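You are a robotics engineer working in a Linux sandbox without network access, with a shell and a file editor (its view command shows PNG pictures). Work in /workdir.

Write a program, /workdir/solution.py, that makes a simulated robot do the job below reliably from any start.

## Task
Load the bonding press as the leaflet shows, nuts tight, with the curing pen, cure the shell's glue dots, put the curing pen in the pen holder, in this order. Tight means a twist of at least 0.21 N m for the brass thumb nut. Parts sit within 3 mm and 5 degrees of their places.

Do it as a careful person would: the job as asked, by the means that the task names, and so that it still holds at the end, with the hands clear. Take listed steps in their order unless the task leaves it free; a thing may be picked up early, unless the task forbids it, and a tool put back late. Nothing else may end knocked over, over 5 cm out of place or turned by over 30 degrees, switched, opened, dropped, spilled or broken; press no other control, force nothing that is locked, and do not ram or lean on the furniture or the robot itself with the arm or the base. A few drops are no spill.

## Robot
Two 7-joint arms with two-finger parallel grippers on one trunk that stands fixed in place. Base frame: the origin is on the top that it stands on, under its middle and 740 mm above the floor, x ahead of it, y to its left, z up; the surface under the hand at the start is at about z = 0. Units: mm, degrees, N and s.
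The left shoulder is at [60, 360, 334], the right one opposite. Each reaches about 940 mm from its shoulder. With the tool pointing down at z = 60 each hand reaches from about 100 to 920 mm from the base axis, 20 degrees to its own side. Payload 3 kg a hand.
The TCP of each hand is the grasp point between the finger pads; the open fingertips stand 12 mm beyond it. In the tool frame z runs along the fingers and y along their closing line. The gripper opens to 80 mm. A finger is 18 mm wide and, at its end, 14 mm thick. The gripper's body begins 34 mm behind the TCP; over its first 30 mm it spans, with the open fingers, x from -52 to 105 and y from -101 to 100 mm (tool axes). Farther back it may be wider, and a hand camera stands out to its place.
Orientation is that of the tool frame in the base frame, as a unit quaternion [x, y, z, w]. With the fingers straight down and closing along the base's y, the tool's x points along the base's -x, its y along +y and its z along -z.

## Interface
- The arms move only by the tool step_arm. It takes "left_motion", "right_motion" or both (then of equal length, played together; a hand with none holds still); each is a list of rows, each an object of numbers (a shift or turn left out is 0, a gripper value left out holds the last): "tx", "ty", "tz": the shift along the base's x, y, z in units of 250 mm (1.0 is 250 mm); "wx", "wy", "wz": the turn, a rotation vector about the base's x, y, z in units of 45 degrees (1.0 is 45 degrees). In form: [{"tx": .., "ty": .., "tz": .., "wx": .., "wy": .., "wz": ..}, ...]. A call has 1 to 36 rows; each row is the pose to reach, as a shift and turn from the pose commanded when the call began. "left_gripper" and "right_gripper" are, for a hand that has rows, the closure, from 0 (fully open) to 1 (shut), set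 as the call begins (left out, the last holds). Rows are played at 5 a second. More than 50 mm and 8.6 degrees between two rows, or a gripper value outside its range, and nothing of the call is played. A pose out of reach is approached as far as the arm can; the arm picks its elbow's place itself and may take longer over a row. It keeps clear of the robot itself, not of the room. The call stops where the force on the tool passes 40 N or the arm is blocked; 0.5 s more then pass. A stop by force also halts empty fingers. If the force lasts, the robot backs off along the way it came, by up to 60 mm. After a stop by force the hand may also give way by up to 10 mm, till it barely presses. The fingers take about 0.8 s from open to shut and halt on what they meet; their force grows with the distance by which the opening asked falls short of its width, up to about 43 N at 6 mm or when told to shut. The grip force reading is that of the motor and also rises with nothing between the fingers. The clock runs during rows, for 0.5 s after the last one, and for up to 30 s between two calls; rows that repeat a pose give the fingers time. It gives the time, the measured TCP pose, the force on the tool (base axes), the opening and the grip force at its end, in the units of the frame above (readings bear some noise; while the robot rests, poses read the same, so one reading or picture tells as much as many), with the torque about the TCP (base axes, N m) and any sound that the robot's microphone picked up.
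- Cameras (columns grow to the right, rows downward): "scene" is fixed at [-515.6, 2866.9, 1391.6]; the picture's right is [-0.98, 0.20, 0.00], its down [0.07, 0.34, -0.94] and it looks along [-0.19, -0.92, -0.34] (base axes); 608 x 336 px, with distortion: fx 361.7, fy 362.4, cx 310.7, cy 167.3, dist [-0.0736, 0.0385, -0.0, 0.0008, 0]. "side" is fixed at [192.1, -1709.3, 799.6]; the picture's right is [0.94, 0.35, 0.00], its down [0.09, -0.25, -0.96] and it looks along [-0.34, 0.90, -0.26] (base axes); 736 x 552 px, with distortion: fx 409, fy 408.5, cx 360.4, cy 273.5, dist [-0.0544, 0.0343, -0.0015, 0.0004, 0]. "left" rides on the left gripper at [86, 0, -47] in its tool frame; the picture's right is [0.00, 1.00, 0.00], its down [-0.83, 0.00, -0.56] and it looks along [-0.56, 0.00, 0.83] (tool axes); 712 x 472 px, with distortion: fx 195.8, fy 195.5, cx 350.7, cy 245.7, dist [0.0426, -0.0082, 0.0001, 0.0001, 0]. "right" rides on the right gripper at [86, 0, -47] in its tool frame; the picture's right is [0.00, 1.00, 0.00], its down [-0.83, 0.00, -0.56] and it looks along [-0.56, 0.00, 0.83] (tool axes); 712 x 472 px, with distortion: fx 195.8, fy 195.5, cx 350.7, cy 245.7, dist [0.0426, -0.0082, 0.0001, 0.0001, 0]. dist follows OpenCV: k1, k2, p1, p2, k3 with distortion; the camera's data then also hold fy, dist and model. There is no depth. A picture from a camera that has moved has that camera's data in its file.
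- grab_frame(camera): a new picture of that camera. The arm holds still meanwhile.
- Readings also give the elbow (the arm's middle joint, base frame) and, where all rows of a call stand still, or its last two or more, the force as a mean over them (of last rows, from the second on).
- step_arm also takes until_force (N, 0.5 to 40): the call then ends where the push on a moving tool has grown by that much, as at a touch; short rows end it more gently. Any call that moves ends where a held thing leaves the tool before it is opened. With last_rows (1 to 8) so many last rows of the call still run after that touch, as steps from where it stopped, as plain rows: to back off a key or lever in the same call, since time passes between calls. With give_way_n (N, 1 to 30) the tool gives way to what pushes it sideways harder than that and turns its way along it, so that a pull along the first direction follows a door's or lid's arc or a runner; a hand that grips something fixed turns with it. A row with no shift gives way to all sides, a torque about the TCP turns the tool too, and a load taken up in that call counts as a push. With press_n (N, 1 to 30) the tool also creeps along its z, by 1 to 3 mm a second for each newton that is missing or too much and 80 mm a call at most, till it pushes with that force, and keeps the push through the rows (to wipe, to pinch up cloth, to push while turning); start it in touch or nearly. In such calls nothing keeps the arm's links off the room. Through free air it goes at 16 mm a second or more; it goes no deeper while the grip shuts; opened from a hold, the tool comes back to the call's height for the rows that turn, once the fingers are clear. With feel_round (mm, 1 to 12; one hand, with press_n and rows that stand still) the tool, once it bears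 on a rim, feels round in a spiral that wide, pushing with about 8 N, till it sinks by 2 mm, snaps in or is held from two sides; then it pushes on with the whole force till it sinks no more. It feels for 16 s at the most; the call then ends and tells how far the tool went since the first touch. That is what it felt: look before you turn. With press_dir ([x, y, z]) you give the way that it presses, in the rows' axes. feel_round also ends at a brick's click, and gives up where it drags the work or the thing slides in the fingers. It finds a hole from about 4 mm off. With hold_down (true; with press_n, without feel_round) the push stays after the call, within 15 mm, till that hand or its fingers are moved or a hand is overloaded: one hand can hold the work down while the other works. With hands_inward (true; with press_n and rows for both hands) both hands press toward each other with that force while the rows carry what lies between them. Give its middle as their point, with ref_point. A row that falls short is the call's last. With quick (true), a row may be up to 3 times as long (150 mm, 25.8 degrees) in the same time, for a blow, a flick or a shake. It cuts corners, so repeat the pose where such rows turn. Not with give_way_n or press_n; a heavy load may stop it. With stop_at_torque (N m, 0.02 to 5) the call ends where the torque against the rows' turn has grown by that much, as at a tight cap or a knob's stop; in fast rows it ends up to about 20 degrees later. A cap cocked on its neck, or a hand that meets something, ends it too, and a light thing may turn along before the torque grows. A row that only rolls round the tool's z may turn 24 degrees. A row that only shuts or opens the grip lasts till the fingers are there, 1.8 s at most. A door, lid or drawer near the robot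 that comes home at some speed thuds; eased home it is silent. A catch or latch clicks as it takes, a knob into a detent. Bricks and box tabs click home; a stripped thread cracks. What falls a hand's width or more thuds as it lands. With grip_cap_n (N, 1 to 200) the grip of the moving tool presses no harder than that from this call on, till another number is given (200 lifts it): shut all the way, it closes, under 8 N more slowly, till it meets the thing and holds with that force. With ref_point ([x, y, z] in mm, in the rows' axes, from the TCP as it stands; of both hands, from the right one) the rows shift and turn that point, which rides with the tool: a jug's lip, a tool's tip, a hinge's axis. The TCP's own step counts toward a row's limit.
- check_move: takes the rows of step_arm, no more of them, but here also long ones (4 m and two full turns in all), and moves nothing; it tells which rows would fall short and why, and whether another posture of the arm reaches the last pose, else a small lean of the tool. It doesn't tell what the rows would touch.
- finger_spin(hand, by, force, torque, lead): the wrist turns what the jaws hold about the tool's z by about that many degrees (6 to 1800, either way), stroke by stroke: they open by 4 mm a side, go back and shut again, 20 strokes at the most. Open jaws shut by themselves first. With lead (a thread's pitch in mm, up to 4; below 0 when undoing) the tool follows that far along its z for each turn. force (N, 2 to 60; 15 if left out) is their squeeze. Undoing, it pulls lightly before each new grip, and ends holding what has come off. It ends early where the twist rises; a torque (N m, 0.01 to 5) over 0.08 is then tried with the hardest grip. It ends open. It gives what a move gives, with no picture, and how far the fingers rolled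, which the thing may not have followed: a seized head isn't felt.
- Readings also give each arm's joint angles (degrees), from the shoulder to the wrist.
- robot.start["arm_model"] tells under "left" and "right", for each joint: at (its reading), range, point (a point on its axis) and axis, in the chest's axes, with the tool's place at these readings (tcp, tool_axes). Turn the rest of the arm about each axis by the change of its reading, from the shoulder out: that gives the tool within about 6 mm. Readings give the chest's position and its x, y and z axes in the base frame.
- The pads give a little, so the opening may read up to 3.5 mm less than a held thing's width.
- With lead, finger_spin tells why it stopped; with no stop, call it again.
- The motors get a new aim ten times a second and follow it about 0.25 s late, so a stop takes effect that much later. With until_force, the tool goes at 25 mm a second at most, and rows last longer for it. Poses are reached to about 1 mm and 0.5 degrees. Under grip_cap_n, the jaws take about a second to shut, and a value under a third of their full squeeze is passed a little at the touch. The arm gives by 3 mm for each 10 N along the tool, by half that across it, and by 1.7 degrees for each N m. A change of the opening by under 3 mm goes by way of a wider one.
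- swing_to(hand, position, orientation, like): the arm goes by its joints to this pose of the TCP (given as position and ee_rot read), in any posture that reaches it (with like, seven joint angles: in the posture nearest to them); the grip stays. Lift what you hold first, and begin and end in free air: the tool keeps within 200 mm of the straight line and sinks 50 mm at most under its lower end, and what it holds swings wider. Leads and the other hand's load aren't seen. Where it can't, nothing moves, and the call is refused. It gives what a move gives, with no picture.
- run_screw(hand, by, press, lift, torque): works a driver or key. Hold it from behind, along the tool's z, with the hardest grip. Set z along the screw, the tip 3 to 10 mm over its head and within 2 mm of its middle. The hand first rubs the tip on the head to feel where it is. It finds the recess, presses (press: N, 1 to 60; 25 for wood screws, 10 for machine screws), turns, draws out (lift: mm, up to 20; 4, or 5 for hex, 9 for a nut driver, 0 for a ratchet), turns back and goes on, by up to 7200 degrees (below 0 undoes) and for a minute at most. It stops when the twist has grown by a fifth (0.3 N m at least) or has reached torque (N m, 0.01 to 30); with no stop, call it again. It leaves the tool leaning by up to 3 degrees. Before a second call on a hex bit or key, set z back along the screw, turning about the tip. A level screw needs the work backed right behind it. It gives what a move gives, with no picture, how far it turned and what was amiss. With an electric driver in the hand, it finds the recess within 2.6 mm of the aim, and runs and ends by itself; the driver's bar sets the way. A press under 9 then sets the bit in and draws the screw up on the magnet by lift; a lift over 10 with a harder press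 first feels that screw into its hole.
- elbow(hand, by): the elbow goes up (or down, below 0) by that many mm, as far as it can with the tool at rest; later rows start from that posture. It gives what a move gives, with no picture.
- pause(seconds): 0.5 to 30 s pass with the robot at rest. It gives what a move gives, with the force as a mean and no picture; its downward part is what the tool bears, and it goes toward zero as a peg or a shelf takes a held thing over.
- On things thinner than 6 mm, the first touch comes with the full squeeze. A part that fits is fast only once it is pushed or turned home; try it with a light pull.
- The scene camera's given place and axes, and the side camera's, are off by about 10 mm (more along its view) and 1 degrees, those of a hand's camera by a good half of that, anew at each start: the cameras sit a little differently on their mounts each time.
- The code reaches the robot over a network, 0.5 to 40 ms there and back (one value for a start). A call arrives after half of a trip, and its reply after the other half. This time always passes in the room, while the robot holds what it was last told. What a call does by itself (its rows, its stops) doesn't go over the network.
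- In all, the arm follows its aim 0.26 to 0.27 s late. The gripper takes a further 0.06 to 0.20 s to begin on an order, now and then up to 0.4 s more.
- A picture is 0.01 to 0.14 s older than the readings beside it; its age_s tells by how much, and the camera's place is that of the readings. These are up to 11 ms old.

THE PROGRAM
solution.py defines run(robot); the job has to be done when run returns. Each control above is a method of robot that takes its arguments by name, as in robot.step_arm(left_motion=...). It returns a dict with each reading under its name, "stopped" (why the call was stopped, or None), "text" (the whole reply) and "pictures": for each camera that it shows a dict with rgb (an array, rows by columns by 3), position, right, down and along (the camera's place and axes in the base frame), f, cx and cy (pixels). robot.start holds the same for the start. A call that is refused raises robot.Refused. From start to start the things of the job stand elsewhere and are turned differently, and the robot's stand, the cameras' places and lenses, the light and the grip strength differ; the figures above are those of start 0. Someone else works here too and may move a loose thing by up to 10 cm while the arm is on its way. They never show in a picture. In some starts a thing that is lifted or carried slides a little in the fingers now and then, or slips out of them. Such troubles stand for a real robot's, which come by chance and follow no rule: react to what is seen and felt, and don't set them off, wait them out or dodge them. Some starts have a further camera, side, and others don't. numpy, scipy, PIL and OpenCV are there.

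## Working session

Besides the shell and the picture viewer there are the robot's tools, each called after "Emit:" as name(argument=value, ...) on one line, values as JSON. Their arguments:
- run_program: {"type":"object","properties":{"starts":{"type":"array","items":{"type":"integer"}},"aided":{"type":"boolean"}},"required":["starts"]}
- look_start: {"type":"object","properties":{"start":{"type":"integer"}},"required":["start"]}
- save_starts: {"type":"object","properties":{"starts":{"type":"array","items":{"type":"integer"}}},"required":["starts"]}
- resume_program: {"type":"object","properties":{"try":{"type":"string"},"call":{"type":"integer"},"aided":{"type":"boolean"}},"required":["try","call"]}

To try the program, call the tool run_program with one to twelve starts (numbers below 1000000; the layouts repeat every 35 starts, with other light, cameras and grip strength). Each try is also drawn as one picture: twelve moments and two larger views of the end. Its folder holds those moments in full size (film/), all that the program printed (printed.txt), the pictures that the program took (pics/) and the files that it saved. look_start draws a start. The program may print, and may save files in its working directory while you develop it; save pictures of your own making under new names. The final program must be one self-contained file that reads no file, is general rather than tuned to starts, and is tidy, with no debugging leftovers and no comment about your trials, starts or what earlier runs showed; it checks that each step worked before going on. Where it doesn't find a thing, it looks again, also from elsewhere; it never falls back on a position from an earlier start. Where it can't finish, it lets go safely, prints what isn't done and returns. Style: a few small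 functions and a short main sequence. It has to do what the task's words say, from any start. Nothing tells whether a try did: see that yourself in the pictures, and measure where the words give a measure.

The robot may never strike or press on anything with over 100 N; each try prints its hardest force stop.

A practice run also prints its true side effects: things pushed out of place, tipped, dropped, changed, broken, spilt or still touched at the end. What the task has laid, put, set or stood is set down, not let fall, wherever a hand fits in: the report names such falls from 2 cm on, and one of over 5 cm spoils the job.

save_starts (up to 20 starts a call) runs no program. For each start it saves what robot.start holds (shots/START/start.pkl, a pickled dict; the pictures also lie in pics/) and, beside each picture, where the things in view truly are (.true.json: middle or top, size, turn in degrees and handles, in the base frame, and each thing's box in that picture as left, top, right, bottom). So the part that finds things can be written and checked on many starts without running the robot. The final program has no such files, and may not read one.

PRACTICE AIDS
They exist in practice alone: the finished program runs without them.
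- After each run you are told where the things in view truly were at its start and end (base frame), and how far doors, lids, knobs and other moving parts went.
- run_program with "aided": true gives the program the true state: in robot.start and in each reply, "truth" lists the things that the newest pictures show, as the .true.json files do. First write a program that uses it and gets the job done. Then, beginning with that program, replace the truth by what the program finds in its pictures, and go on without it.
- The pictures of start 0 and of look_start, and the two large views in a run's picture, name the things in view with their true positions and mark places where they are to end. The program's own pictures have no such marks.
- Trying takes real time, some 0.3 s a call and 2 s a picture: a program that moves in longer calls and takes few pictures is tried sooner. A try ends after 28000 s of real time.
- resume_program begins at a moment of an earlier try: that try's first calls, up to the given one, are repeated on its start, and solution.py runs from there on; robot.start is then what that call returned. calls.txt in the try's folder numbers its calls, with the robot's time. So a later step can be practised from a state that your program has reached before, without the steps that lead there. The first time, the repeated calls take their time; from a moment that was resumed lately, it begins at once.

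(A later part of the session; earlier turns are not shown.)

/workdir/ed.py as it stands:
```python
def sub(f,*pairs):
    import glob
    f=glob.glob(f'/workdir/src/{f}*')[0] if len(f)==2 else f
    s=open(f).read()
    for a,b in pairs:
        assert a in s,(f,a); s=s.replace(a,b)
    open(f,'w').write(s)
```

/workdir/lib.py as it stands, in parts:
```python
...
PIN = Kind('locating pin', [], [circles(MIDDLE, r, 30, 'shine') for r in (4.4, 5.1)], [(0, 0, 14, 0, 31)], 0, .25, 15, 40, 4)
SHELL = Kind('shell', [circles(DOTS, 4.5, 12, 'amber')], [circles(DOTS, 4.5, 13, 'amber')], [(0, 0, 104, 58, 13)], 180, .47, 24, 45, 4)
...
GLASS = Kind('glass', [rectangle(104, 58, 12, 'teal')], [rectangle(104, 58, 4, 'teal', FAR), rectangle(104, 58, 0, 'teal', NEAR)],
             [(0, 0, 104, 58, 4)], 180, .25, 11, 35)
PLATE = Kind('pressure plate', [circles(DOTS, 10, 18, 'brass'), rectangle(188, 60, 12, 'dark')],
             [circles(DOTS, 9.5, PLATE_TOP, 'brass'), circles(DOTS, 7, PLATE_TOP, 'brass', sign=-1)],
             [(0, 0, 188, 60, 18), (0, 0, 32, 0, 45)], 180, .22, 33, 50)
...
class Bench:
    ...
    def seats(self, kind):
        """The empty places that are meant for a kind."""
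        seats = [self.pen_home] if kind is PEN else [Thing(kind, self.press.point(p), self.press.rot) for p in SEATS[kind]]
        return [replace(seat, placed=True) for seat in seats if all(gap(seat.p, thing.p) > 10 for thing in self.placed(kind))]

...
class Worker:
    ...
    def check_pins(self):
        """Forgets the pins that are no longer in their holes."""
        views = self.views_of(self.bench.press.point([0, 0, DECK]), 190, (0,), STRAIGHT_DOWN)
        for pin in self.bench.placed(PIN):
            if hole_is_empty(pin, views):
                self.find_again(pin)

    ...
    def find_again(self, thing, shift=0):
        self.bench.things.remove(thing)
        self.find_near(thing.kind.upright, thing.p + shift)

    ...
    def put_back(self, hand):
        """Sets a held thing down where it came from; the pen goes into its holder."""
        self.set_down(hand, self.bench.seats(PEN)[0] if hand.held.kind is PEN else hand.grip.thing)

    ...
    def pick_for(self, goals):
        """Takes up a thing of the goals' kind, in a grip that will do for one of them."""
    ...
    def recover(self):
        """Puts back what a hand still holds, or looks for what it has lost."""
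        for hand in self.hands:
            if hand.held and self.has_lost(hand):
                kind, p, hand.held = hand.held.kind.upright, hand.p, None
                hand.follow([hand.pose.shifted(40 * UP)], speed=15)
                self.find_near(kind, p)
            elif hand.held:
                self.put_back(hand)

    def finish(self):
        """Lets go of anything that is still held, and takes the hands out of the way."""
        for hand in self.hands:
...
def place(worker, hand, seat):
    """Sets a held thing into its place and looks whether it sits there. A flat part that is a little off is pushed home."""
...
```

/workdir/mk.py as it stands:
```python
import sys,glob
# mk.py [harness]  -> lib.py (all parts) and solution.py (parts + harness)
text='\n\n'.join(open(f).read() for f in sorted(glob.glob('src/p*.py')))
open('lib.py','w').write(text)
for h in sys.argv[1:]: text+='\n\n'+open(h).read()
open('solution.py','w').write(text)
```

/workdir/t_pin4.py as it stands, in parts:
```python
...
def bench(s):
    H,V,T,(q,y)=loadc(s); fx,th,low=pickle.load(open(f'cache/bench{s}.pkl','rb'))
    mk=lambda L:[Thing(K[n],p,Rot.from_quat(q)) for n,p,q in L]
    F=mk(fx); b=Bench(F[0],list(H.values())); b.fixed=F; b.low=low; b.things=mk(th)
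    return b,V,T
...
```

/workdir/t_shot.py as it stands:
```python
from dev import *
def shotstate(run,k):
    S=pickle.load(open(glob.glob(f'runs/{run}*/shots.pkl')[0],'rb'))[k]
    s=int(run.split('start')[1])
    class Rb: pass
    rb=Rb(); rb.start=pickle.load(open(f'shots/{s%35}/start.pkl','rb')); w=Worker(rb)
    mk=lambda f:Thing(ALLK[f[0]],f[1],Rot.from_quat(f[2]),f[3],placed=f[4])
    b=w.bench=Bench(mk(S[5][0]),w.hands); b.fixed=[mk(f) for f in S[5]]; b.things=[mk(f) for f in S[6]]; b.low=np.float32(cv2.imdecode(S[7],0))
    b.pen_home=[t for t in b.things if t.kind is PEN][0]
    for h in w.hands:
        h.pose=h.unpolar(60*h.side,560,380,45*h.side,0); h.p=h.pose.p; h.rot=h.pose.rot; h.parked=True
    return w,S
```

```bash
cd /workdir && cat src/p6*.py; cat h_log.py h_drop.py h_dry.py h_multi.py
```

```text
# ---------------------------------------------------------------- the job

def place(worker, hand, seat):
    """Sets a held thing into its place and looks whether it sits there. A flat part that is a little off is pushed home."""
    worker.set_down(hand, seat)
    if sits_in(measure_at(seat, [hand.look()]), seat):
        return
    for _ in range(4):
        thing = replace(measure_at(seat, worker.views_of(seat.p, 170, (0, 60, -60))), placed=True)
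        if sits_in(thing, seat):
            return
        shift = at_height(seat.p - thing.p, 0) + heading(bearing(seat.p - thing.p))
        if not (seat.kind.period and thing.score > seat.kind.sure / 2 and worker.slide(thing, shift)):
            break
    worker.find_again(seat)
    raise Trouble(f'the {seat.kind.name} does not sit in its place')


def load(worker, kind):
    while seats := worker.bench.seats(kind):
        grip = worker.pick_for(seats)
        place(worker, grip.hand, grip.goal)


def spin(worker, hand, nut, by, **limit):
    """Turns the nut that is between the fingers, lets go and sees how far down it is. Tells what stopped it, if anything."""
    hand.call(hand.robot.finger_spin, hand=hand.name, by=min(by, 1260), lead=PITCH, force=SPIN_GRIP, **limit)
    stopped = hand.stopped or ''
    worker.let_go(hand, hand.width)
    hand.unwind()
    places = [at_height(nut.p, z) for z in (NUT_SEAT, 102, STUD_START)]
    p, _, score = best_fit(NUT.edges, places, [nut.rot], [hand.look()], RISE, 1.)
    if score < NUT.sure / 2:
        p, _, score = best_fit(NUT.edges, places, [nut.rot], worker.views_of(nut.p, 130, (0, 70), STANCES[::-1]), RISE, 1.)
    if score < NUT.sure / 2:
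        worker.find_again(nut)
        raise Trouble('a thumb nut is not on its stud')
    nut.p = p
    return stopped


def grip_nut(worker, nut):
    """Takes hold of a nut on its stud."""
    grip = worker.choose(nut, [nut], HOLDS[NUT])
    if not grip:
        raise GiveUp('no hand can get at a thumb nut')
    worker.fly(grip.hand, grip.take.shifted(40 * UP), grip.hold.wide)
    if not worker.close_on(grip.hand, grip.take.at_height(max(grip.take.p[2], NUT_SEAT + 15.5)), grip.hold):
        raise Trouble('the fingers did not get hold of a thumb nut')
    return grip.hand


def is_tight(worker, nut):
    """Turns a nut on slowly with the hardest grip, and tells whether it stands up to the twist."""
    hand = grip_nut(worker, nut)
    hand.step([{}] * 3)
    borne = hand.reply[hand.name + '_torque'][2]
    hand.step(hand.rows([hand.pose._replace(yaw=hand.pose.yaw - 2.5 * k) for k in range(1, 29)]), stop_at_torque=max(TWIST - borne, .1))
    tight = 'torque' in (hand.stopped or '')
    worker.let_go(hand, HOLDS[NUT][0].narrow)
    return tight


def start_nuts(worker):
    while seats := worker.bench.seats(NUT):
        grip = worker.pick_for(seats)
        worker.carry(grip.hand, grip.goal)
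        worker.bench.things.append(grip.goal)
        spin(worker, grip.hand, grip.goal, 1080)


def tighten_nuts(worker):
    """Runs both nuts down to just above the plate, so that it stays level, and then tightens them in turn."""
    start_nuts(worker)
    first, second = worker.bench.placed(NUT)
    for nut in second, first:
        for _ in range(3):
            if nut.p[2] < NUT_SEAT + .6 or spin(worker, grip_nut(worker, nut), nut, (nut.p[2] - NUT_SEAT) / PITCH * 360):
                break
    for _ in range(5):
        for nut in first, second:
            spin(worker, grip_nut(worker, nut), nut, 720, torque=TWIST)
        if is_tight(worker, first) and is_tight(worker, second):
            break
    else:
        raise GiveUp('a thumb nut does not get tight')
    if max(first.p[2], second.p[2]) > NUT_SEAT + 4:
        raise GiveUp('a thumb nut is stuck above the plate')


def is_pale(worker, dot):
    """Tells whether a glue dot, seen through its ring in the plate, looks less red than at the first look."""
    p = worker.bench.press.point([*dot, SHELL_RIM])
    if not (before := worker.amber[dot]):
        if not (views := worker.views_of(p, 125, (0,), STRAIGHT_DOWN)):
            raise Trouble('a glue dot is not in sight')
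        worker.amber[dot] = views[0]
        return False
    points = Chart(p, (2.5, 2.5), .25).points(0)
    colours = [view.sample(np.float32(view.rgb), points).mean((0, 1)) for view in (before, worker.look_from(before.hand, before.pose))]
    globals()['PALE'] = np.log(colours[1] / colours[0]) @ [-1, .5, .5], colours
    return np.log(colours[1] / colours[0]) @ [-1, .5, .5] > .02


def shine_on(worker, hand, spot):
    """Holds the pen's tip over a glue dot."""
    worker.bring_over(hand, spot)
    worker.check_hold(hand)
    pose = pose_for(hand.held, spot, hand.pose.yaw)
    hand.follow([pose], speed=8, until_force=4)
    hand.settle(pose)
    hand.call(worker.robot.pause, seconds=4.5)
    hand.follow([pose.shifted(35 * UP)], speed=15)


def cure(worker):
    """Cures the dots that are still amber and puts the pen back, till all of them are pale."""
    for _ in range(4):
        load(worker, PEN)
        for dot in list(worker.amber):
            if is_pale(worker, dot):
                del worker.amber[dot]
        if not worker.amber:
            return
        spots = [Thing(PEN, worker.bench.press.point([*dot, NUT_SEAT + 10]), turn(0)) for dot in worker.amber]
        spots.sort(key=lambda spot: -abs(spot.p[1]) + spot.p[0])  # the one next to an arm's base decides the grip
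        hand = worker.pick_for(spots[:1]).hand
        for spot in spots:
            shine_on(worker, hand, spot)
        place(worker, hand, worker.bench.seats(PEN)[0])
    raise GiveUp('a glue dot still looks amber')


STEPS = [('finding the press and the parts', Worker.get_bearings),
         *((f'loading the {kind.name}' + 's' * (kind is PIN), load, kind) for kind in (PIN, SHELL, DISPLAY, GLASS, PLATE)),
         ('tightening the nuts', tighten_nuts),
         ('curing the glue dots and putting the pen back', cure)]


def retry(worker, step, *arguments):
    for _ in range(10):
        try:
            worker.recover()
            return step(worker, *arguments)
        except Trouble as trouble:
            print('Trying again:', trouble)
    raise GiveUp('it kept going wrong')


def run(robot):
    worker = Worker(robot)
    for number, (_, *step) in enumerate(STEPS):
        try:
            retry(worker, *step)
        except GiveUp as reason:
            print(f'Stopped, since {reason}. Not done:', ', '.join(name for name, *_ in STEPS[number:]))
            break
    worker.finish()
# ---- development log
import re, time, pickle, traceback
np.set_printoptions(precision=1, suppress=True, linewidth=200)
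LOG = open('log.txt', 'w'); DEPTH = [0]; TRUTH = []; PICS = []; T0 = time.time(); CLOCK = [0]; AIDED = [0]
TN = {'locating pin': 'locating pin', 'shell': 'grey cover shell', 'display': 'green display', 'glass': 'cover glass',
      'pressure plate': 'black pressure plate', 'thumb nut': 'brass thumb nut', 'curing pen': 'curing pen', 'fallen pin': 'locating pin', 'fallen pen': 'curing pen'}
def say(*a): print(f'{CLOCK[0]:5.0f} ' + ' ' * DEPTH[0] + ' '.join(map(str, a)), file=LOG, flush=True)
def brief(x):
    if isinstance(x, Pose): return f'({x.p[0]:.1f},{x.p[1]:.1f},{x.p[2]:.1f} y{wrap(x.yaw):.0f} l{x.lean:.0f})'
    if isinstance(x, Thing): return f'<{x.kind.name.split()[-1]} {x.p}' + (f' y{x.yaw:.1f}' if x.kind.period else '') + (f' t{x.tilt:.1f}' if x.tilt > .3 else '') + (f' s{x.score:.2f} m{x.mark:.2f}>' if x.score else '>')
    if isinstance(x, Grip): return f'[{x.hand.name[0]} w{x.hold.wide} {brief(x.take)}->{brief(x.put)}]'
    if isinstance(x, (Hand, Kind)): return x.name
    if isinstance(x, (Worker, Bench, Room, Chart, Hold)): return ''
    if isinstance(x, View): return f'#{x.number}'
    if isinstance(x, (float, np.floating)): return f'{x:.2f}'
    if isinstance(x, Rot): return ''
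    if isinstance(x, np.ndarray): return str(x)
    if isinstance(x, (list, tuple)): return '[' + ' '.join(brief(y) for y in x[:1 if x and isinstance(x[0], Thing) and not x[0].score else 6]) + ']'
    return str(x)
def truth_of(kind, p):
    ts = [t for t in TRUTH if t['name'] == TN.get(kind.upright.name)]
    if not ts: return ''
    t = min(ts, key=lambda t: np.linalg.norm(np.array(t['centre']) - p))
    return f"TRUE{t['centre']} y{t['yaw']} t{t['tilt']} z{t['foot_top_z']}"
def traced(owner, name, after=None):
    f = getattr(owner, name) if owner else globals()[name]
    def g(*a, **k):
        say(name, *filter(None, map(brief, a))); DEPTH[0] += 1
        try: r = f(*a, **k)
        except (Trouble, GiveUp) as e: say('!!', name, e); raise
        finally: DEPTH[0] -= 1
        note = after(r, *a) if after else ''
        if r is not None or note: say(' ->', brief(r) if r is not None else '', note)
        return r
    setattr(owner, name, g) if owner else globals().__setitem__(name, g)
_look = Hand.look
def look(h):
    r = h.robot.grab_frame(camera=h.name); v = View(r['pictures'][h.name], h); v.number = len(PICS); TRUTH[:] = r.get('truth', [])
    p = dict(v.picture); p['rgb'] = cv2.imencode('.png', p['rgb'])[1]
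    PICS.append((h.name, p, tuple(h.pose), h.rot.as_quat(), h.width, list(TRUTH), (h.held.kind.name, h.held.p, h.held.rot.as_quat()) if h.held else None))
    return v
Hand.look = look
_read = Hand.read
def read(h, reply):
    _read(h, reply); CLOCK[0] = reply['clock']
    if 'fingers rolled' in reply: say('SPUN', brief(h.pose), 'rolled', reply['fingers rolled'], 'strokes', reply.get('strokes'), reply[h.name + '_joint angles'], reply[h.name + '_torque'], reply.get('sound', ''))
    for l in reply['text'].split('\n'):
        if re.match('sound|heard|microphone', l): say('SOUND', l[:100])
    far = [l[:200] for l in reply['text'].split('\n') if 'out of reach' in l]
    if h.stopped or far: say('STOP', h.name[0], brief(h.pose), 'F', reply[h.name + '_wrist_force'], re.sub(r'stopped in row |\(\w+ hand\)|the force on the tool changed.*|; the comm.*', '', h.stopped or '')[:120], *far, reply[h.name + '_joint angles'] if far else '')
Hand.read = read
def mid(h): return h.p + h.rot.apply(h.held.point([0, 0, max(s[4] for s in h.held.kind.solids) / 2]))
traced(Worker, 'recheck', lambda r, w, t, v: brief(t) + truth_of(t.kind, t.p))
traced(Worker, 'take', lambda r, w, g: f'width {g.hand.width}')
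traced(Worker, 'check_hold', lambda r, w, h: f'#{len(PICS)-1} w{h.width} held {h.held.p} centre {mid(h)} ' + truth_of(h.held.kind, h.p))
traced(Worker, 'lower', lambda r, w, h, *a: brief(h.pose) + f" F{h.reply[h.name + '_wrist_force']}")
traced(Worker, 'get_bearings', lambda r, w: '\n'.join(map(brief, w.bench.fixed[:1] + w.bench.fixed[5:] + w.bench.things)) + str([h.mount for h in w.hands]) + str(calibrate.info))
for n in ('choose', 'bring_out', 'move_aside', 'slide', 'find_near', 'survey', 'put_back'): traced(Worker, n)
traced(Bench, 'search')
traced(None, 'measure_at', lambda r, g, v: f'off {r.p - g.p} ' + truth_of(g.kind, g.p))
traced(None, 'spin', lambda r, w, h, g, *a: brief(g) + truth_of(g.kind, g.p) + f' j7 {h.joints[6]}')
PALE = 0, ''
traced(None, 'is_pale', lambda r, *a: f'{PALE[0]:.3f} {PALE[1]}')
for n in ('load', 'cure', 'is_tight'): traced(None, n)
STEPS = [(n, globals().get(f.__name__) or getattr(Worker, f.__name__), *a) for n, f, *a in STEPS]
_W = Worker.__init__
def W(w, robot): _W(w, robot); globals()['WORKER'] = w
Worker.__init__ = W
_run = run
def run(robot):
    AIDED[0] = 'truth' in robot.start
    import cProfile, pstats
    prof = cProfile.Profile()
    try: prof.runcall(_run, robot)
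    except Exception: say(traceback.format_exc()); print(traceback.format_exc()[-600:])
    if AIDED[0] and 'probe' in globals():
        try: probe(WORKER)
        except Exception: say(traceback.format_exc())
    pstats.Stats(prof, stream=open('prof.txt', 'w')).sort_stats('cumtime').print_stats(45)
    say('END', round(time.time() - T0))
    pickle.dump((PICS, {h.name: (h.mount, h.white) for h in WORKER.hands}), open('pics.pkl', 'wb'))
def _run(robot):
    w = Worker(robot); w.get_bearings()
    pickle.dump(([(t.kind.name, t.p, t.rot.as_quat()) for t in w.bench.fixed], w.bench.low), open('bench.pkl', 'wb'))
    out = []
    for thing in sorted(w.bench.things, key=lambda t: t.kind is not PIN):
        try:
            kind = thing.kind
            if kind is GLASS and not lies_flat(thing) or kind is NUT and any(o[0] == NUT.name for o in out): continue
            if kind is GLASS: w.slide(thing); thing, = w.loose(GLASS)
            grip = w.choose(thing, free_spots(w.bench, thing), HOLDS[kind])
            if not grip: continue
            h = grip.hand; w.take(grip)
            end = grip.put.shifted((90 if kind is not PEN else 60) * UP); d = heading(np.random.uniform(0, 360)) * 25
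            w.fly(h, end.shifted(-3 * d))
            h.step(h.rows([end.shifted((k - 2) * d) for k in range(5)]), 60); h.held = None
            h.read(robot.pause(seconds=1.5))
            known = [(t.kind.name, t.p, t.rot.as_quat()) for t in w.bench.things]
            vs = w.views_of(grip.goal.p, 250, (0, 60, -60) if kind in (PIN, PEN) else (0,))
            ts = [t for t in TRUTH if t['name'] == TN[kind.name] and all(gap(t['centre'], k[1]) > 5 for k in known)]
            if not ts: say('LOST', kind.name); continue
            t = min(ts, key=lambda t: gap(t['centre'], grip.goal.p)); c = np.array(t['centre'])
            say('DROPPED', kind.name, grip.goal.p, t['centre'], t['yaw'], t['tilt'], t['foot_top_z'])
            w.bench.things.append(Thing(PEN if False else kind if kind is not PEN else SHELL, at_height(c, 0), turn(t['yaw']), placed=True))
            cs = w.views_of(at_height(c, 0), 150, (40,), .5) + w.views_of(at_height(c, 0), 150, (-40,)) if kind in (PIN, PEN) else []
            out.append((kind.name, t, grip.goal.p, [v.number for v in vs], [v.number for v in cs], known))
        except (Trouble, GiveUp) as e:
            say('trouble', e)
            for h in w.hands:
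                if h.held: h.held = None; h.set_opening(80)
    pickle.dump(out, open('drops.pkl', 'wb'))
# ---- dry planning after the survey
def state(w):
    b = w.bench; f = lambda t: (t.kind.name, t.p, t.rot.as_quat(), t.score, t.placed)
    return dict(fixed=[f(t) for t in b.fixed], things=[f(t) for t in b.things], low=cv2.imencode('.png', np.uint8(b.low))[1], pen=f(b.pen_home), model=w.robot.start['arm_model'], chest=w.robot.start['chest position'], start={k: v for k, v in w.robot.start.items() if k != 'pictures'})
CHECKS = []
def dry(w):
    pickle.dump(state(w), open('state.pkl', 'wb')); prepare(w); plan_all(w)
NOTES = []
def prepare(w):
    for h in w.hands:
        if not h.parked: w.park(h)
    nop = lambda *a, **k: True
    Hand.follow = Hand.step = Hand.settle = Hand.look = Worker.fly = Worker.recheck = nop
    def allows(w, hand, poses):
        poses = poses if len(poses) <= 36 else [poses[int(k)] for k in np.linspace(0, len(poses) - 1, 36)]
        try: text = w.robot.check_move(**{hand.name + '_motion': hand.rows(poses)})['text']
        except w.robot.Refused as e: text = 'REFUSED ' + str(e)
        ok = 'every row is in reach' in text
        CHECKS.append((hand.name, hand.joints, [tuple(p) for p in poses], text))
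        return ok
    Worker.allows = allows
    def take(w, g): w.bench.things.remove(g.thing); g.hand.held = g.hold.load(g.thing, g.take); g.hand.grip = g
    def set_down(w, h, goal): w.bench.things.append(goal); h.held = None
    def find_again(w, t, shift=0): t.p = at_height(t.p + shift / .7, 0); t.rot = turn(t.yaw)
    Worker.take, Worker.set_down, Worker.find_again = take, set_down, find_again
    _bo = Worker.bring_out
    def bo(w, t):
        p = t.p; r = _bo(w, t); NOTES.append(('no:' if not r else 'slide:' if t in w.bench.things else 'out:') + t.kind.name.split()[-1] + (str(round(gap(p, t.p))) if r and t in w.bench.things else '')); return r
    Worker.bring_out = bo
def plan_all(w):
    b = w.bench; notes = NOTES; notes.clear(); CHECKS.clear(); t0 = time.process_time()
    for t in b.things:
        ts = [x for P in PICS for x in P[5] if x['name'] == TN[t.kind.name]]
        if ts:
            x = min(ts, key=lambda x: gap(x['centre'], t.p))
            if gap(x['centre'], t.p) > 3 or (x['tilt'] > 45) != bool(t.kind.then): notes.append(f"WRONG {brief(t)} {x['centre']} t{x['tilt']}")
            elif t.kind.then: notes.append('lying')
    for kind in PIN, SHELL, DISPLAY, GLASS, PLATE, NUT:
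        while seats := b.seats(kind):
            try:
                g = w.pick_for(seats); w.set_down(g.hand, g.goal)
                m = Room(b, [g.goal])(g.take, g.hold.wide)
                if m < 2: notes.append(f'tight:{kind.name.split()[-1]}')
            except (GiveUp, Trouble, AttributeError) as e:
                if b.loose(kind):
                    t = min(b.loose(kind), key=lambda thing: (thing.kind is kind, gap(thing.p, b.press.p))); b.things.remove(t); notes.append('FAIL ' + brief(t))
                else: notes.append('MISSING ' + kind.name)
                b.things.append(seats[0])
    for nut in b.placed(NUT):
        if not w.choose(nut, [nut], HOLDS[NUT]): notes.append('FAIL turn')
    for dot in DOTS:
        if not w.views_of(b.press.point([*dot, SHELL_RIM]), 125, (0,), STRAIGHT_DOWN): notes.append('FAIL dot view')
    spots = [Thing(PEN, b.press.point([*dot, NUT_SEAT + 10]), turn(0)) for dot in DOTS]
    spots.sort(key=lambda spot: -abs(spot.p[1]) + spot.p[0])
    try:
        h = w.pick_for(spots[:1]).hand
        for s in spots + b.seats(PEN):
            if not w.aim(h, s): notes.append('FAIL pen aim')
    except GiveUp: notes.append('FAIL pen')
    for h in w.hands: h.held = None
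    print(getattr(w, 'tag', ''), *notes, len(CHECKS), f'{time.process_time() - t0:.0f}s', flush=True); say(*notes)
    pickle.dump(CHECKS, open(f"checks{getattr(w, 'tag', '')}.pkl", 'wb'))
STEPS[1:] = [('dry', dry)]

import json
def multi(w):
    prepare(w); K = {k.name: k for k in globals().values() if isinstance(k, Kind)}
    mk = lambda f: Thing(K[f[0]], f[1], Rot.from_quat(f[2]), f[3], placed=f[4])
    import os
    for s in json.load(open('/workdir/states/todo.json')):
        try: os.mkdir(f'/workdir/states/lock{s}')
        except FileExistsError: continue
        S = pickle.load(open(f'/workdir/states/{s}.pkl', 'rb')); say('LAYOUT', s)
        b = w.bench = Bench(mk(S['fixed'][0]), w.hands); b.fixed = [mk(f) for f in S['fixed']]; b.things = [mk(f) for f in S['things']]
        b.low = np.float32(cv2.imdecode(S['low'], 0)); b.pen_home = mk(S['pen']); w.tag = s; w.awkward = []
        plan_all(w)
def up(w):
    for h in w.hands: h.follow([h.pose.at_height(380)])
STEPS[:] = [('up', up), ('multi', multi)]
```

```bash
cd /workdir && cp -r src src_bak5 && python - <<'E'
from ed import sub
sub('p6',("""    while seats := worker.bench.seats(kind):
        grip = worker.pick_for(seats)
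        place(worker, grip.hand, grip.goal)
""","""    \"\"\"Fills the places of a kind, after that of any pin that has come out.\"\"\"
    while seats := worker.bench.seats(PIN) or worker.bench.seats(kind):
        grip = worker.pick_for(seats)
        place(worker, grip.hand, grip.goal)
        if grip.goal.kind in (SHELL, GLASS, PLATE):
            worker.check_pins()
"""))
sub('p5',("""            elif hand.held:
                self.put_back(hand)

    def finish""","""            elif hand.held:
                self.put_back(hand)
                self.find_again(self.bench.things[-1])

    def finish"""))
sub('h_log.py',("'find_near', 'survey', 'put_back')","'find_near', 'survey', 'put_back', 'check_pins')"))
E
python mk.py h_log.py && python -c "import lib" && cat t_att.py | head -40
```

```text
from t_shot import *
def cases():
    for s in (46,47,48,49):
        run=f'040_start{s}'; H,V=runpics(run); SS=pickle.load(open(f'runs/{run}/shots.pkl','rb'))
        for k,S in enumerate(SS):
            if S[0]=='END': continue
            w,_=shotstate(run,k); yield s,w,S,V
            
def kind_of(label): return PIN if 'PIN' in label else NUT if 'NUT' in label else DISPLAY if 'DISP' in label else SHELL
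```

Emit:
run_program(starts=[70,71,72,73,75,76,77,78,79,91], aided=true)

```text
start 70: the program ran to its end; ended at 2034 s after 893 calls; force stops 1, the hardest at 40 N; side effects: none; picture: runs/045_start70/film.png
truly, at the start (base frame, mm): locating pin middle [364.0, 172.0, 16.0], turned -74.0 degrees; locating pin middle [388.0, 208.0, 16.0], turned 126.0 degrees; locating pin middle [316.0, 431.0, 16.0], turned 7.0 degrees; grey cover shell middle [578.0, 338.0, 7.0], turned 129.0 degrees; green display middle [414.0, 86.0, 5.0], turned 92.0 degrees; cover glass middle [496.0, 326.0, 16.0], turned -93.0 degrees; black pressure plate middle [358.0, -160.0, 23.0], turned -83.0 degrees; brass thumb nut middle [442.0, -109.0, 7.0], turned 150.0 degrees; brass thumb nut middle [385.0, 15.0, 7.0], turned -2.0 degrees; curing pen middle [390.0, -320.0, 67.0], turned -90.0 degrees; pen holder top [390.0, -320.0, 6.0], turned -90.0 degrees; leaflet middle [637.0, 29.0, 133.0], turned -96.0 degrees
truly, at the end (base frame, mm): locating pin middle [312.0, 86.0, 70.0], turned -165.0 degrees; locating pin middle [311.0, 14.0, 70.0], turned 75.0 degrees; locating pin middle [238.0, 14.0, 70.0], turned -172.0 degrees; grey cover shell middle [274.0, 50.0, 70.0], turned 90.0 degrees; green display middle [274.0, 50.0, 72.0], turned 91.0 degrees; cover glass middle [275.0, 50.0, 79.0], turned -90.0 degrees; black pressure plate middle [276.0, 50.0, 103.0], turned -90.0 degrees; brass thumb nut middle [275.0, -28.0, 106.0], turned 64.0 degrees; curing pen middle [390.0, -320.0, 67.0], turned -90.0 degrees; pen holder top [390.0, -320.0, 6.0], turned -90.0 degrees; green valve middle [385.0, -1020.0, 24.0], turned -90.0 degrees; throttle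 plate middle [290.0, -1020.0, 6.0], turned -90.0 degrees; blue valve middle [385.0, -1075.0, 24.0], turned -90.0 degrees; throttle plate middle [290.0, -1075.0, 6.0], turned -90.0 degrees
Trying again: the fingers did not get hold of the glass
Trying again: the thumb nut is not where it was

start 71: the program ran to its end; ended at 815 s after 430 calls; force stops 4, the hardest at 47 N; side effects: none; picture: runs/045_start71/film.png
truly, at the start (base frame, mm): locating pin middle [322.0, 180.0, 16.0], turned -106.0 degrees; locating pin middle [353.0, 215.0, 16.0], turned -32.0 degrees; locating pin middle [407.0, 36.0, 16.0], turned -37.0 degrees; locating pin middle [335.0, -148.0, 16.0], turned 178.0 degrees; grey cover shell middle [254.0, 514.0, 7.0], turned 31.0 degrees; green display middle [419.0, 154.0, 5.0], turned 2.0 degrees; cover glass middle [440.0, 351.0, 16.0], turned -80.0 degrees; black pressure plate middle [137.0, -143.0, 23.0], turned -69.0 degrees; brass thumb nut middle [471.0, -1.0, 7.0], turned -20.0 degrees; brass thumb nut middle [408.0, -184.0, 7.0], turned -163.0 degrees; curing pen middle [390.0, -320.0, 67.0], turned -90.0 degrees; pen holder top [390.0, -320.0, 6.0], turned -90.0 degrees; leaflet middle [642.0, 55.0, 133.0], turned -83.0 degrees
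truly, at the end (base frame, mm): grey cover shell middle [254.0, 514.0, 7.0], turned 31.0 degrees; green display middle [441.0, -460.0, 5.0], turned -150.0 degrees; cover glass middle [440.0, 351.0, 16.0], turned -80.0 degrees; black pressure plate middle [450.0, 589.0, 23.0], turned 0.0 degrees; brass thumb nut middle [369.0, 240.0, 7.0], turned 60.0 degrees; brass thumb nut middle [408.0, -184.0, 7.0], turned -163.0 degrees; curing pen middle [390.0, -320.0, 67.0], turned -90.0 degrees; pen holder top [390.0, -320.0, 6.0], turned -90.0 degrees; green valve middle [385.0, -1020.0, 24.0], turned -90.0 degrees; throttle plate middle [290.0, -1020.0, 6.0], turned -90.0 degrees; blue valve middle [385.0, -1075.0, 24.0], turned -90.0 degrees; throttle plate middle [290.0, -1075.0, 6.0], turned -90.0 degrees
Trying again: the locating pin does not sit in its place
Stopped, since no hand can get at the locating pin. Not done: loading the locating pins, loading the shell, loading the display, loading the glass, loading the pressure plate, tightening the nuts, curing the glue dots and putting the pen back

start 72: the program ran to its end; ended at 1646 s after 842 calls; force stops 1, the hardest at 40 N; side effects: bp pen was dropped, not set down; curing pen was let fall 8 cm into its place; picture: runs/045_start72/film.png
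truly, at the start (base frame, mm): locating pin middle [458.0, -27.0, 16.0], turned -25.0 degrees; locating pin middle [448.0, -94.0, 16.0], turned 165.0 degrees; grey cover shell middle [419.0, 109.0, 7.0], turned -164.0 degrees; green display middle [372.0, 306.0, 5.0], turned 90.0 degrees; cover glass middle [443.0, 226.0, 16.0], turned -94.0 degrees; black pressure plate middle [458.0, -380.0, 23.0], turned -86.0 degrees; brass thumb nut middle [475.0, -183.0, 7.0], turned -135.0 degrees; brass thumb nut middle [334.0, -330.0, 7.0], turned -105.0 degrees; curing pen middle [390.0, -420.0, 67.0], turned -90.0 degrees; pen holder top [390.0, -420.0, 6.0], turned -90.0 degrees; leaflet middle [619.0, -6.0, 133.0], turned -87.0 degrees
truly, at the end (base frame, mm): locating pin middle [238.0, -86.0, 70.0], turned 159.0 degrees; locating pin middle [238.0, -14.0, 70.0], turned 175.0 degrees; grey cover shell middle [274.0, -50.0, 70.0], turned 90.0 degrees; cover glass middle [274.0, -50.0, 79.0], turned -90.0 degrees; black pressure plate middle [275.0, -49.0, 103.0], turned 90.0 degrees; brass thumb nut middle [275.0, 28.0, 106.0], turned -124.0 degrees; brass thumb nut middle [275.0, -128.0, 106.0], turned -73.0 degrees; curing pen middle [512.0, -336.0, 9.0], turned 3.0 degrees; pen holder top [390.0, -420.0, 6.0], turned -90.0 degrees
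Trying again: the curing pen slipped out of the fingers
Stopped, since no curing pen is to be found. Not done: curing the glue dots and putting the pen back

start 73: the program ran to its end; ended at 1392 s after 674 calls; force stops 0; side effects: none; picture: runs/045_start73/film.png
truly, at the start (base frame, mm): locating pin middle [485.0, 73.0, 16.0], turned 15.0 degrees; locating pin middle [516.0, -96.0, 16.0], turned -147.0 degrees; grey cover shell middle [177.0, 271.0, 7.0], turned 68.0 degrees; green display middle [362.0, 342.0, 5.0], turned 123.0 degrees; cover glass middle [353.0, 138.0, 2.0], turned -105.0 degrees; black pressure plate middle [285.0, -285.0, 23.0], turned 137.0 degrees; brass thumb nut middle [493.0, -7.0, 7.0], turned -57.0 degrees; brass thumb nut middle [431.0, -501.0, 7.0], turned 55.0 degrees; curing pen middle [390.0, -420.0, 67.0], turned -90.0 degrees; pen holder top [390.0, -420.0, 6.0], turned -90.0 degrees; leaflet middle [648.0, -25.0, 133.0], turned -90.0 degrees
truly, at the end (base frame, mm): locating pin middle [238.0, -86.0, 70.0], turned -52.0 degrees; locating pin middle [238.0, -14.0, 70.0], turned -85.0 degrees; locating pin middle [312.0, -86.0, 70.0], turned 72.0 degrees; locating pin middle [312.0, -13.0, 70.0], turned 44.0 degrees; grey cover shell middle [275.0, -50.0, 70.0], turned -90.0 degrees; cover glass middle [276.0, -50.0, 79.0], turned -90.0 degrees; black pressure plate middle [276.0, -51.0, 104.0], turned 90.0 degrees; brass thumb nut middle [275.0, -128.0, 105.0], turned 53.0 degrees; brass thumb nut middle [275.0, 28.0, 107.0], turned -38.0 degrees; curing pen middle [390.0, -419.0, 67.0], turned -90.0 degrees; pen holder top [390.0, -420.0, 6.0], turned -90.0 degrees
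Trying again: the shell slipped out of the fingers

start 75: the program ran to its end; ended at 1901 s after 733 calls; force stops 2, the hardest at 40 N; side effects: none; picture: runs/045_start75/film.png
truly, at the start (base frame, mm): locating pin middle [370.0, 189.0, 16.0], turned 91.0 degrees; locating pin middle [431.0, 36.0, 16.0], turned 81.0 degrees; locating pin middle [475.0, 55.0, 16.0], turned 115.0 degrees; locating pin middle [326.0, 157.0, 16.0], turned -51.0 degrees; grey cover shell middle [365.0, 337.0, 7.0], turned 68.0 degrees; green display middle [537.0, 350.0, 5.0], turned -67.0 degrees; cover glass middle [455.0, 330.0, 16.0], turned -90.0 degrees; black pressure plate middle [168.0, -138.0, 23.0], turned -11.0 degrees; brass thumb nut middle [209.0, -299.0, 7.0], turned -7.0 degrees; brass thumb nut middle [492.0, -345.0, 7.0], turned -51.0 degrees; curing pen middle [390.0, -320.0, 67.0], turned -90.0 degrees; pen holder top [390.0, -320.0, 6.0], turned -90.0 degrees; leaflet middle [635.0, 72.0, 133.0], turned -98.0 degrees
truly, at the end (base frame, mm): locating pin middle [312.0, 14.0, 70.0], turned -168.0 degrees; locating pin middle [312.0, 86.0, 70.0], turned 165.0 degrees; locating pin middle [238.0, 14.0, 70.0], turned -45.0 degrees; locating pin middle [238.0, 86.0, 70.0], turned 130.0 degrees; grey cover shell middle [276.0, 50.0, 70.0], turned -90.0 degrees; green display middle [276.0, 51.0, 72.0], turned -90.0 degrees; cover glass middle [274.0, 50.0, 79.0], turned -90.0 degrees; black pressure plate middle [275.0, 51.0, 104.0], turned 90.0 degrees; brass thumb nut middle [275.0, -28.0, 105.0], turned -157.0 degrees; brass thumb nut middle [275.0, 128.0, 107.0], turned -89.0 degrees; curing pen middle [390.0, -320.0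, 67.0], turned -90.0 degrees; pen holder top [390.0, -320.0, 6.0], turned -90.0 degrees; green valve middle [385.0, -1020.0, 24.0], turned -90.0 degrees; throttle plate middle [290.0, -1020.0, 6.0], turned -90.0 degrees; blue valve middle [385.0, -1075.0, 24.0], turned -90.0 degrees; throttle plate middle [290.0, -1075.0, 6.0], turned -90.0 degrees
Stopped, since a thumb nut does not get tight. Not done: tightening the nuts, curing the glue dots and putting the pen back

start 76: the program ran to its end; ended at 1432 s after 704 calls; force stops 1, the hardest at 40 N; side effects: none; picture: runs/045_start76/film.png
truly, at the start (base frame, mm): locating pin middle [591.0, 305.0, 16.0], turned 145.0 degrees; locating pin middle [461.0, 93.0, 16.0], turned 30.0 degrees; locating pin middle [408.0, -49.0, 16.0], turned -126.0 degrees; locating pin middle [395.0, 245.0, 16.0], turned 110.0 degrees; grey cover shell middle [450.0, 463.0, 7.0], turned 108.0 degrees; cover glass middle [442.0, 353.0, 15.0], turned -87.0 degrees; black pressure plate middle [244.0, -239.0, 23.0], turned -95.0 degrees; brass thumb nut middle [431.0, -155.0, 7.0], turned 8.0 degrees; curing pen middle [390.0, -320.0, 67.0], turned -90.0 degrees; pen holder top [390.0, -320.0, 6.0], turned -90.0 degrees; leaflet middle [632.0, 48.0, 133.0], turned -99.0 degrees
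truly, at the end (base frame, mm): grey cover shell middle [275.0, 51.0, 70.0], turned 90.0 degrees; cover glass middle [274.0, 50.0, 79.0], turned -90.0 degrees; black pressure plate middle [275.0, 50.0, 104.0], turned -90.0 degrees; curing pen middle [389.0, -321.0, 67.0], turned -90.0 degrees; pen holder top [390.0, -320.0, 6.0], turned -90.0 degrees; green valve middle [385.0, -1020.0, 24.0], turned -90.0 degrees; throttle plate middle [290.0, -1020.0, 6.0], turned -90.0 degrees; blue valve middle [385.0, -1075.0, 24.0], turned -90.0 degrees; throttle plate middle [290.0, -1075.0, 6.0], turned -90.0 degrees

start 77: the program ran to its end; ended at 951 s after 491 calls; force stops 0; side effects: none; picture: runs/045_start77/film.png
truly, at the start (base frame, mm): locating pin middle [365.0, 60.0, 16.0], turned -136.0 degrees; locating pin middle [341.0, -52.0, 16.0], turned -95.0 degrees; locating pin middle [342.0, 337.0, 16.0], turned 157.0 degrees; grey cover shell middle [344.0, 146.0, 7.0], turned 67.0 degrees; green display middle [584.0, 237.0, 5.0], turned 82.0 degrees; cover glass middle [443.0, 270.0, 16.0], turned -86.0 degrees; black pressure plate middle [264.0, -362.0, 23.0], turned -87.0 degrees; brass thumb nut middle [377.0, -259.0, 7.0], turned -136.0 degrees; brass thumb nut middle [407.0, -204.0, 7.0], turned 117.0 degrees; curing pen middle [390.0, -420.0, 67.0], turned -90.0 degrees; pen holder top [390.0, -420.0, 6.0], turned -90.0 degrees; leaflet middle [624.0, -31.0, 133.0], turned -93.0 degrees
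truly, at the end (base frame, mm): locating pin middle [238.0, -14.0, 70.0], turned -35.0 degrees; locating pin middle [312.0, -86.0, 70.0], turned 55.0 degrees; locating pin middle [312.0, -14.0, 70.0], turned -168.0 degrees; grey cover shell middle [321.0, -569.0, 7.0], turned 0.0 degrees; green display middle [584.0, 237.0, 5.0], turned 82.0 degrees; cover glass middle [443.0, 270.0, 16.0], turned -86.0 degrees; black pressure plate middle [264.0, -362.0, 23.0], turned -87.0 degrees; brass thumb nut middle [431.0, -269.0, 7.0], turned -135.0 degrees; brass thumb nut middle [461.0, -530.0, 7.0], turned 27.0 degrees; curing pen middle [390.0, -420.0, 67.0], turned -90.0 degrees; pen holder top [390.0, -420.0, 6.0], turned -90.0 degrees
Trying again: the press's pin holes are not in sight
Trying again: the locating pin is not where it was
Stopped, since no hand can get at the locating pin. Not done: loading the locating pins, loading the shell, loading the display, loading the glass, loading the pressure plate, tightening the nuts, curing the glue dots and putting the pen back

start 78: the program ran to its end; ended at 1375 s after 730 calls; force stops 1, the hardest at 40 N; side effects: none; picture: runs/045_start78/film.png
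truly, at the start (base frame, mm): locating pin middle [387.0, 130.0, 16.0], turned 150.0 degrees; locating pin middle [394.0, 213.0, 16.0], turned 102.0 degrees; locating pin middle [514.0, 457.0, 16.0], turned -94.0 degrees; grey cover shell middle [449.0, 106.0, 7.0], turned 86.0 degrees; green display middle [194.0, 469.0, 5.0], turned 56.0 degrees; cover glass middle [419.0, 377.0, 11.0], turned -89.0 degrees; black pressure plate middle [187.0, -167.0, 23.0], turned 107.0 degrees; brass thumb nut middle [449.0, -26.0, 7.0], turned 174.0 degrees; brass thumb nut middle [461.0, -184.0, 7.0], turned 68.0 degrees; curing pen middle [390.0, -270.0, 67.0], turned -90.0 degrees; pen holder top [390.0, -270.0, 6.0], turned -90.0 degrees; leaflet middle [610.0, 97.0, 133.0], turned -90.0 degrees
truly, at the end (base frame, mm): locating pin middle [312.0, 136.0, 70.0], turned 110.0 degrees; locating pin middle [238.0, 136.0, 70.0], turned -152.0 degrees; locating pin middle [312.0, 65.0, 70.0], turned 122.0 degrees; locating pin middle [238.0, 64.0, 70.0], turned 116.0 degrees; grey cover shell middle [275.0, 100.0, 70.0], turned 90.0 degrees; cover glass middle [275.0, 100.0, 79.0], turned -90.0 degrees; black pressure plate middle [275.0, 101.0, 103.0], turned 90.0 degrees; brass thumb nut middle [275.0, 178.0, 106.0], turned -172.0 degrees; brass thumb nut middle [275.0, 22.0, 106.0], turned -142.0 degrees; curing pen middle [390.0, -271.0, 67.0], turned -89.0 degrees; pen holder top [390.0, -270.0, 6.0], turned -90.0 degrees; green valve middle [385.0, -970.0, 24.0], turned -90.0 degrees; throttle plate middle [290.0, -970.0, 6.0], turned -90.0 degrees; blue valve middle [385.0, -1025.0, 24.0], turned -90.0 degrees; throttle plate middle [290.0, -1025.0, 6.0], turned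 -90.0 degrees; yellow valve middle [385.0, -1080.0, 24.0], turned -90.0 degrees

start 79: the program ran to its end; ended at 1456 s after 737 calls; force stops 3, the hardest at 40 N; side effects: none; picture: runs/045_start79/film.png
truly, at the start (base frame, mm): locating pin middle [434.0, 431.0, 16.0], turned 84.0 degrees; locating pin middle [365.0, 133.0, 16.0], turned -65.0 degrees; locating pin middle [452.0, 219.0, 16.0], turned -155.0 degrees; locating pin middle [566.0, 393.0, 16.0], turned 125.0 degrees; grey cover shell middle [408.0, -127.0, 7.0], turned 4.0 degrees; green display middle [356.0, 309.0, 5.0], turned 80.0 degrees; cover glass middle [434.0, 307.0, 14.0], turned -92.0 degrees; black pressure plate middle [175.0, -180.0, 23.0], turned 74.0 degrees; brass thumb nut middle [395.0, -216.0, 7.0], turned -23.0 degrees; brass thumb nut middle [276.0, -106.0, 7.0], turned -135.0 degrees; curing pen middle [390.0, -320.0, 67.0], turned -90.0 degrees; pen holder top [390.0, -320.0, 6.0], turned -90.0 degrees; leaflet middle [628.0, 59.0, 133.0], turned -96.0 degrees
truly, at the end (base frame, mm): locating pin middle [239.0, 14.0, 70.0], turned -66.0 degrees; locating pin middle [312.0, 14.0, 70.0], turned -35.0 degrees; locating pin middle [312.0, 86.0, 70.0], turned -158.0 degrees; grey cover shell middle [275.0, 50.0, 70.0], turned 90.0 degrees; green display middle [274.0, 49.0, 72.0], turned 90.0 degrees; cover glass middle [277.0, 49.0, 79.0], turned -90.0 degrees; black pressure plate middle [276.0, 49.0, 103.0], turned 90.0 degrees; brass thumb nut middle [275.0, -28.0, 106.0], turned -19.0 degrees; brass thumb nut middle [275.0, 128.0, 106.0], turned -166.0 degrees; curing pen middle [389.0, -320.0, 67.0], turned -90.0 degrees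; pen holder top [390.0, -320.0, 6.0], turned -90.0 degrees; green valve middle [385.0, -1020.0, 24.0], turned -90.0 degrees; throttle plate middle [290.0, -1020.0, 6.0], turned -90.0 degrees; blue valve middle [385.0, -1075.0, 24.0], turned -90.0 degrees; throttle plate middle [290.0, -1075.0, 6.0], turned -90.0 degrees
Trying again: the fingers did not get hold of the display
Trying again: the fingers did not get hold of a thumb nut

start 91: the program ran to its end; ended at 2044 s after 983 calls; force stops 1, the hardest at 40 N; side effects: none; picture: runs/045_start91/film.png
truly, at the start (base frame, mm): locating pin middle [397.0, 101.0, 16.0], turned -2.0 degrees; locating pin middle [513.0, 445.0, 16.0], turned -56.0 degrees; locating pin middle [383.0, 148.0, 16.0], turned -5.0 degrees; grey cover shell middle [328.0, 18.0, 7.0], turned 98.0 degrees; green display middle [169.0, 241.0, 5.0], turned -23.0 degrees; cover glass middle [325.0, 421.0, 2.0], turned -100.0 degrees; black pressure plate middle [414.0, -39.0, 23.0], turned 92.0 degrees; curing pen middle [340.0, -270.0, 67.0], turned -90.0 degrees; pen holder top [340.0, -270.0, 6.0], turned -90.0 degrees; leaflet middle [564.0, 120.0, 133.0], turned -90.0 degrees
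truly, at the end (base frame, mm): grey cover shell middle [225.0, 101.0, 70.0], turned 90.0 degrees; black pressure plate middle [225.0, 100.0, 103.0], turned -90.0 degrees; brass thumb nut middle [225.0, 178.0, 106.0], turned 174.0 degrees; curing pen middle [342.0, -269.0, 67.0], turned -89.0 degrees; pen holder top [340.0, -270.0, 6.0], turned -90.0 degrees; green valve middle [335.0, -970.0, 24.0], turned -90.0 degrees; throttle plate middle [240.0, -970.0, 6.0], turned -90.0 degrees; blue valve middle [335.0, -1025.0, 24.0], turned -90.0 degrees; throttle plate middle [240.0, -1025.0, 6.0], turned -90.0 degrees; yellow valve middle [335.0, -1080.0, 24.0], turned -90.0 degrees; black clamp bar middle [415.0, -1065.0, 5.0], turned -90.0 degrees
Trying again: the press's pin holes are not in sight
Trying again: the press's pin holes are not in sight
```

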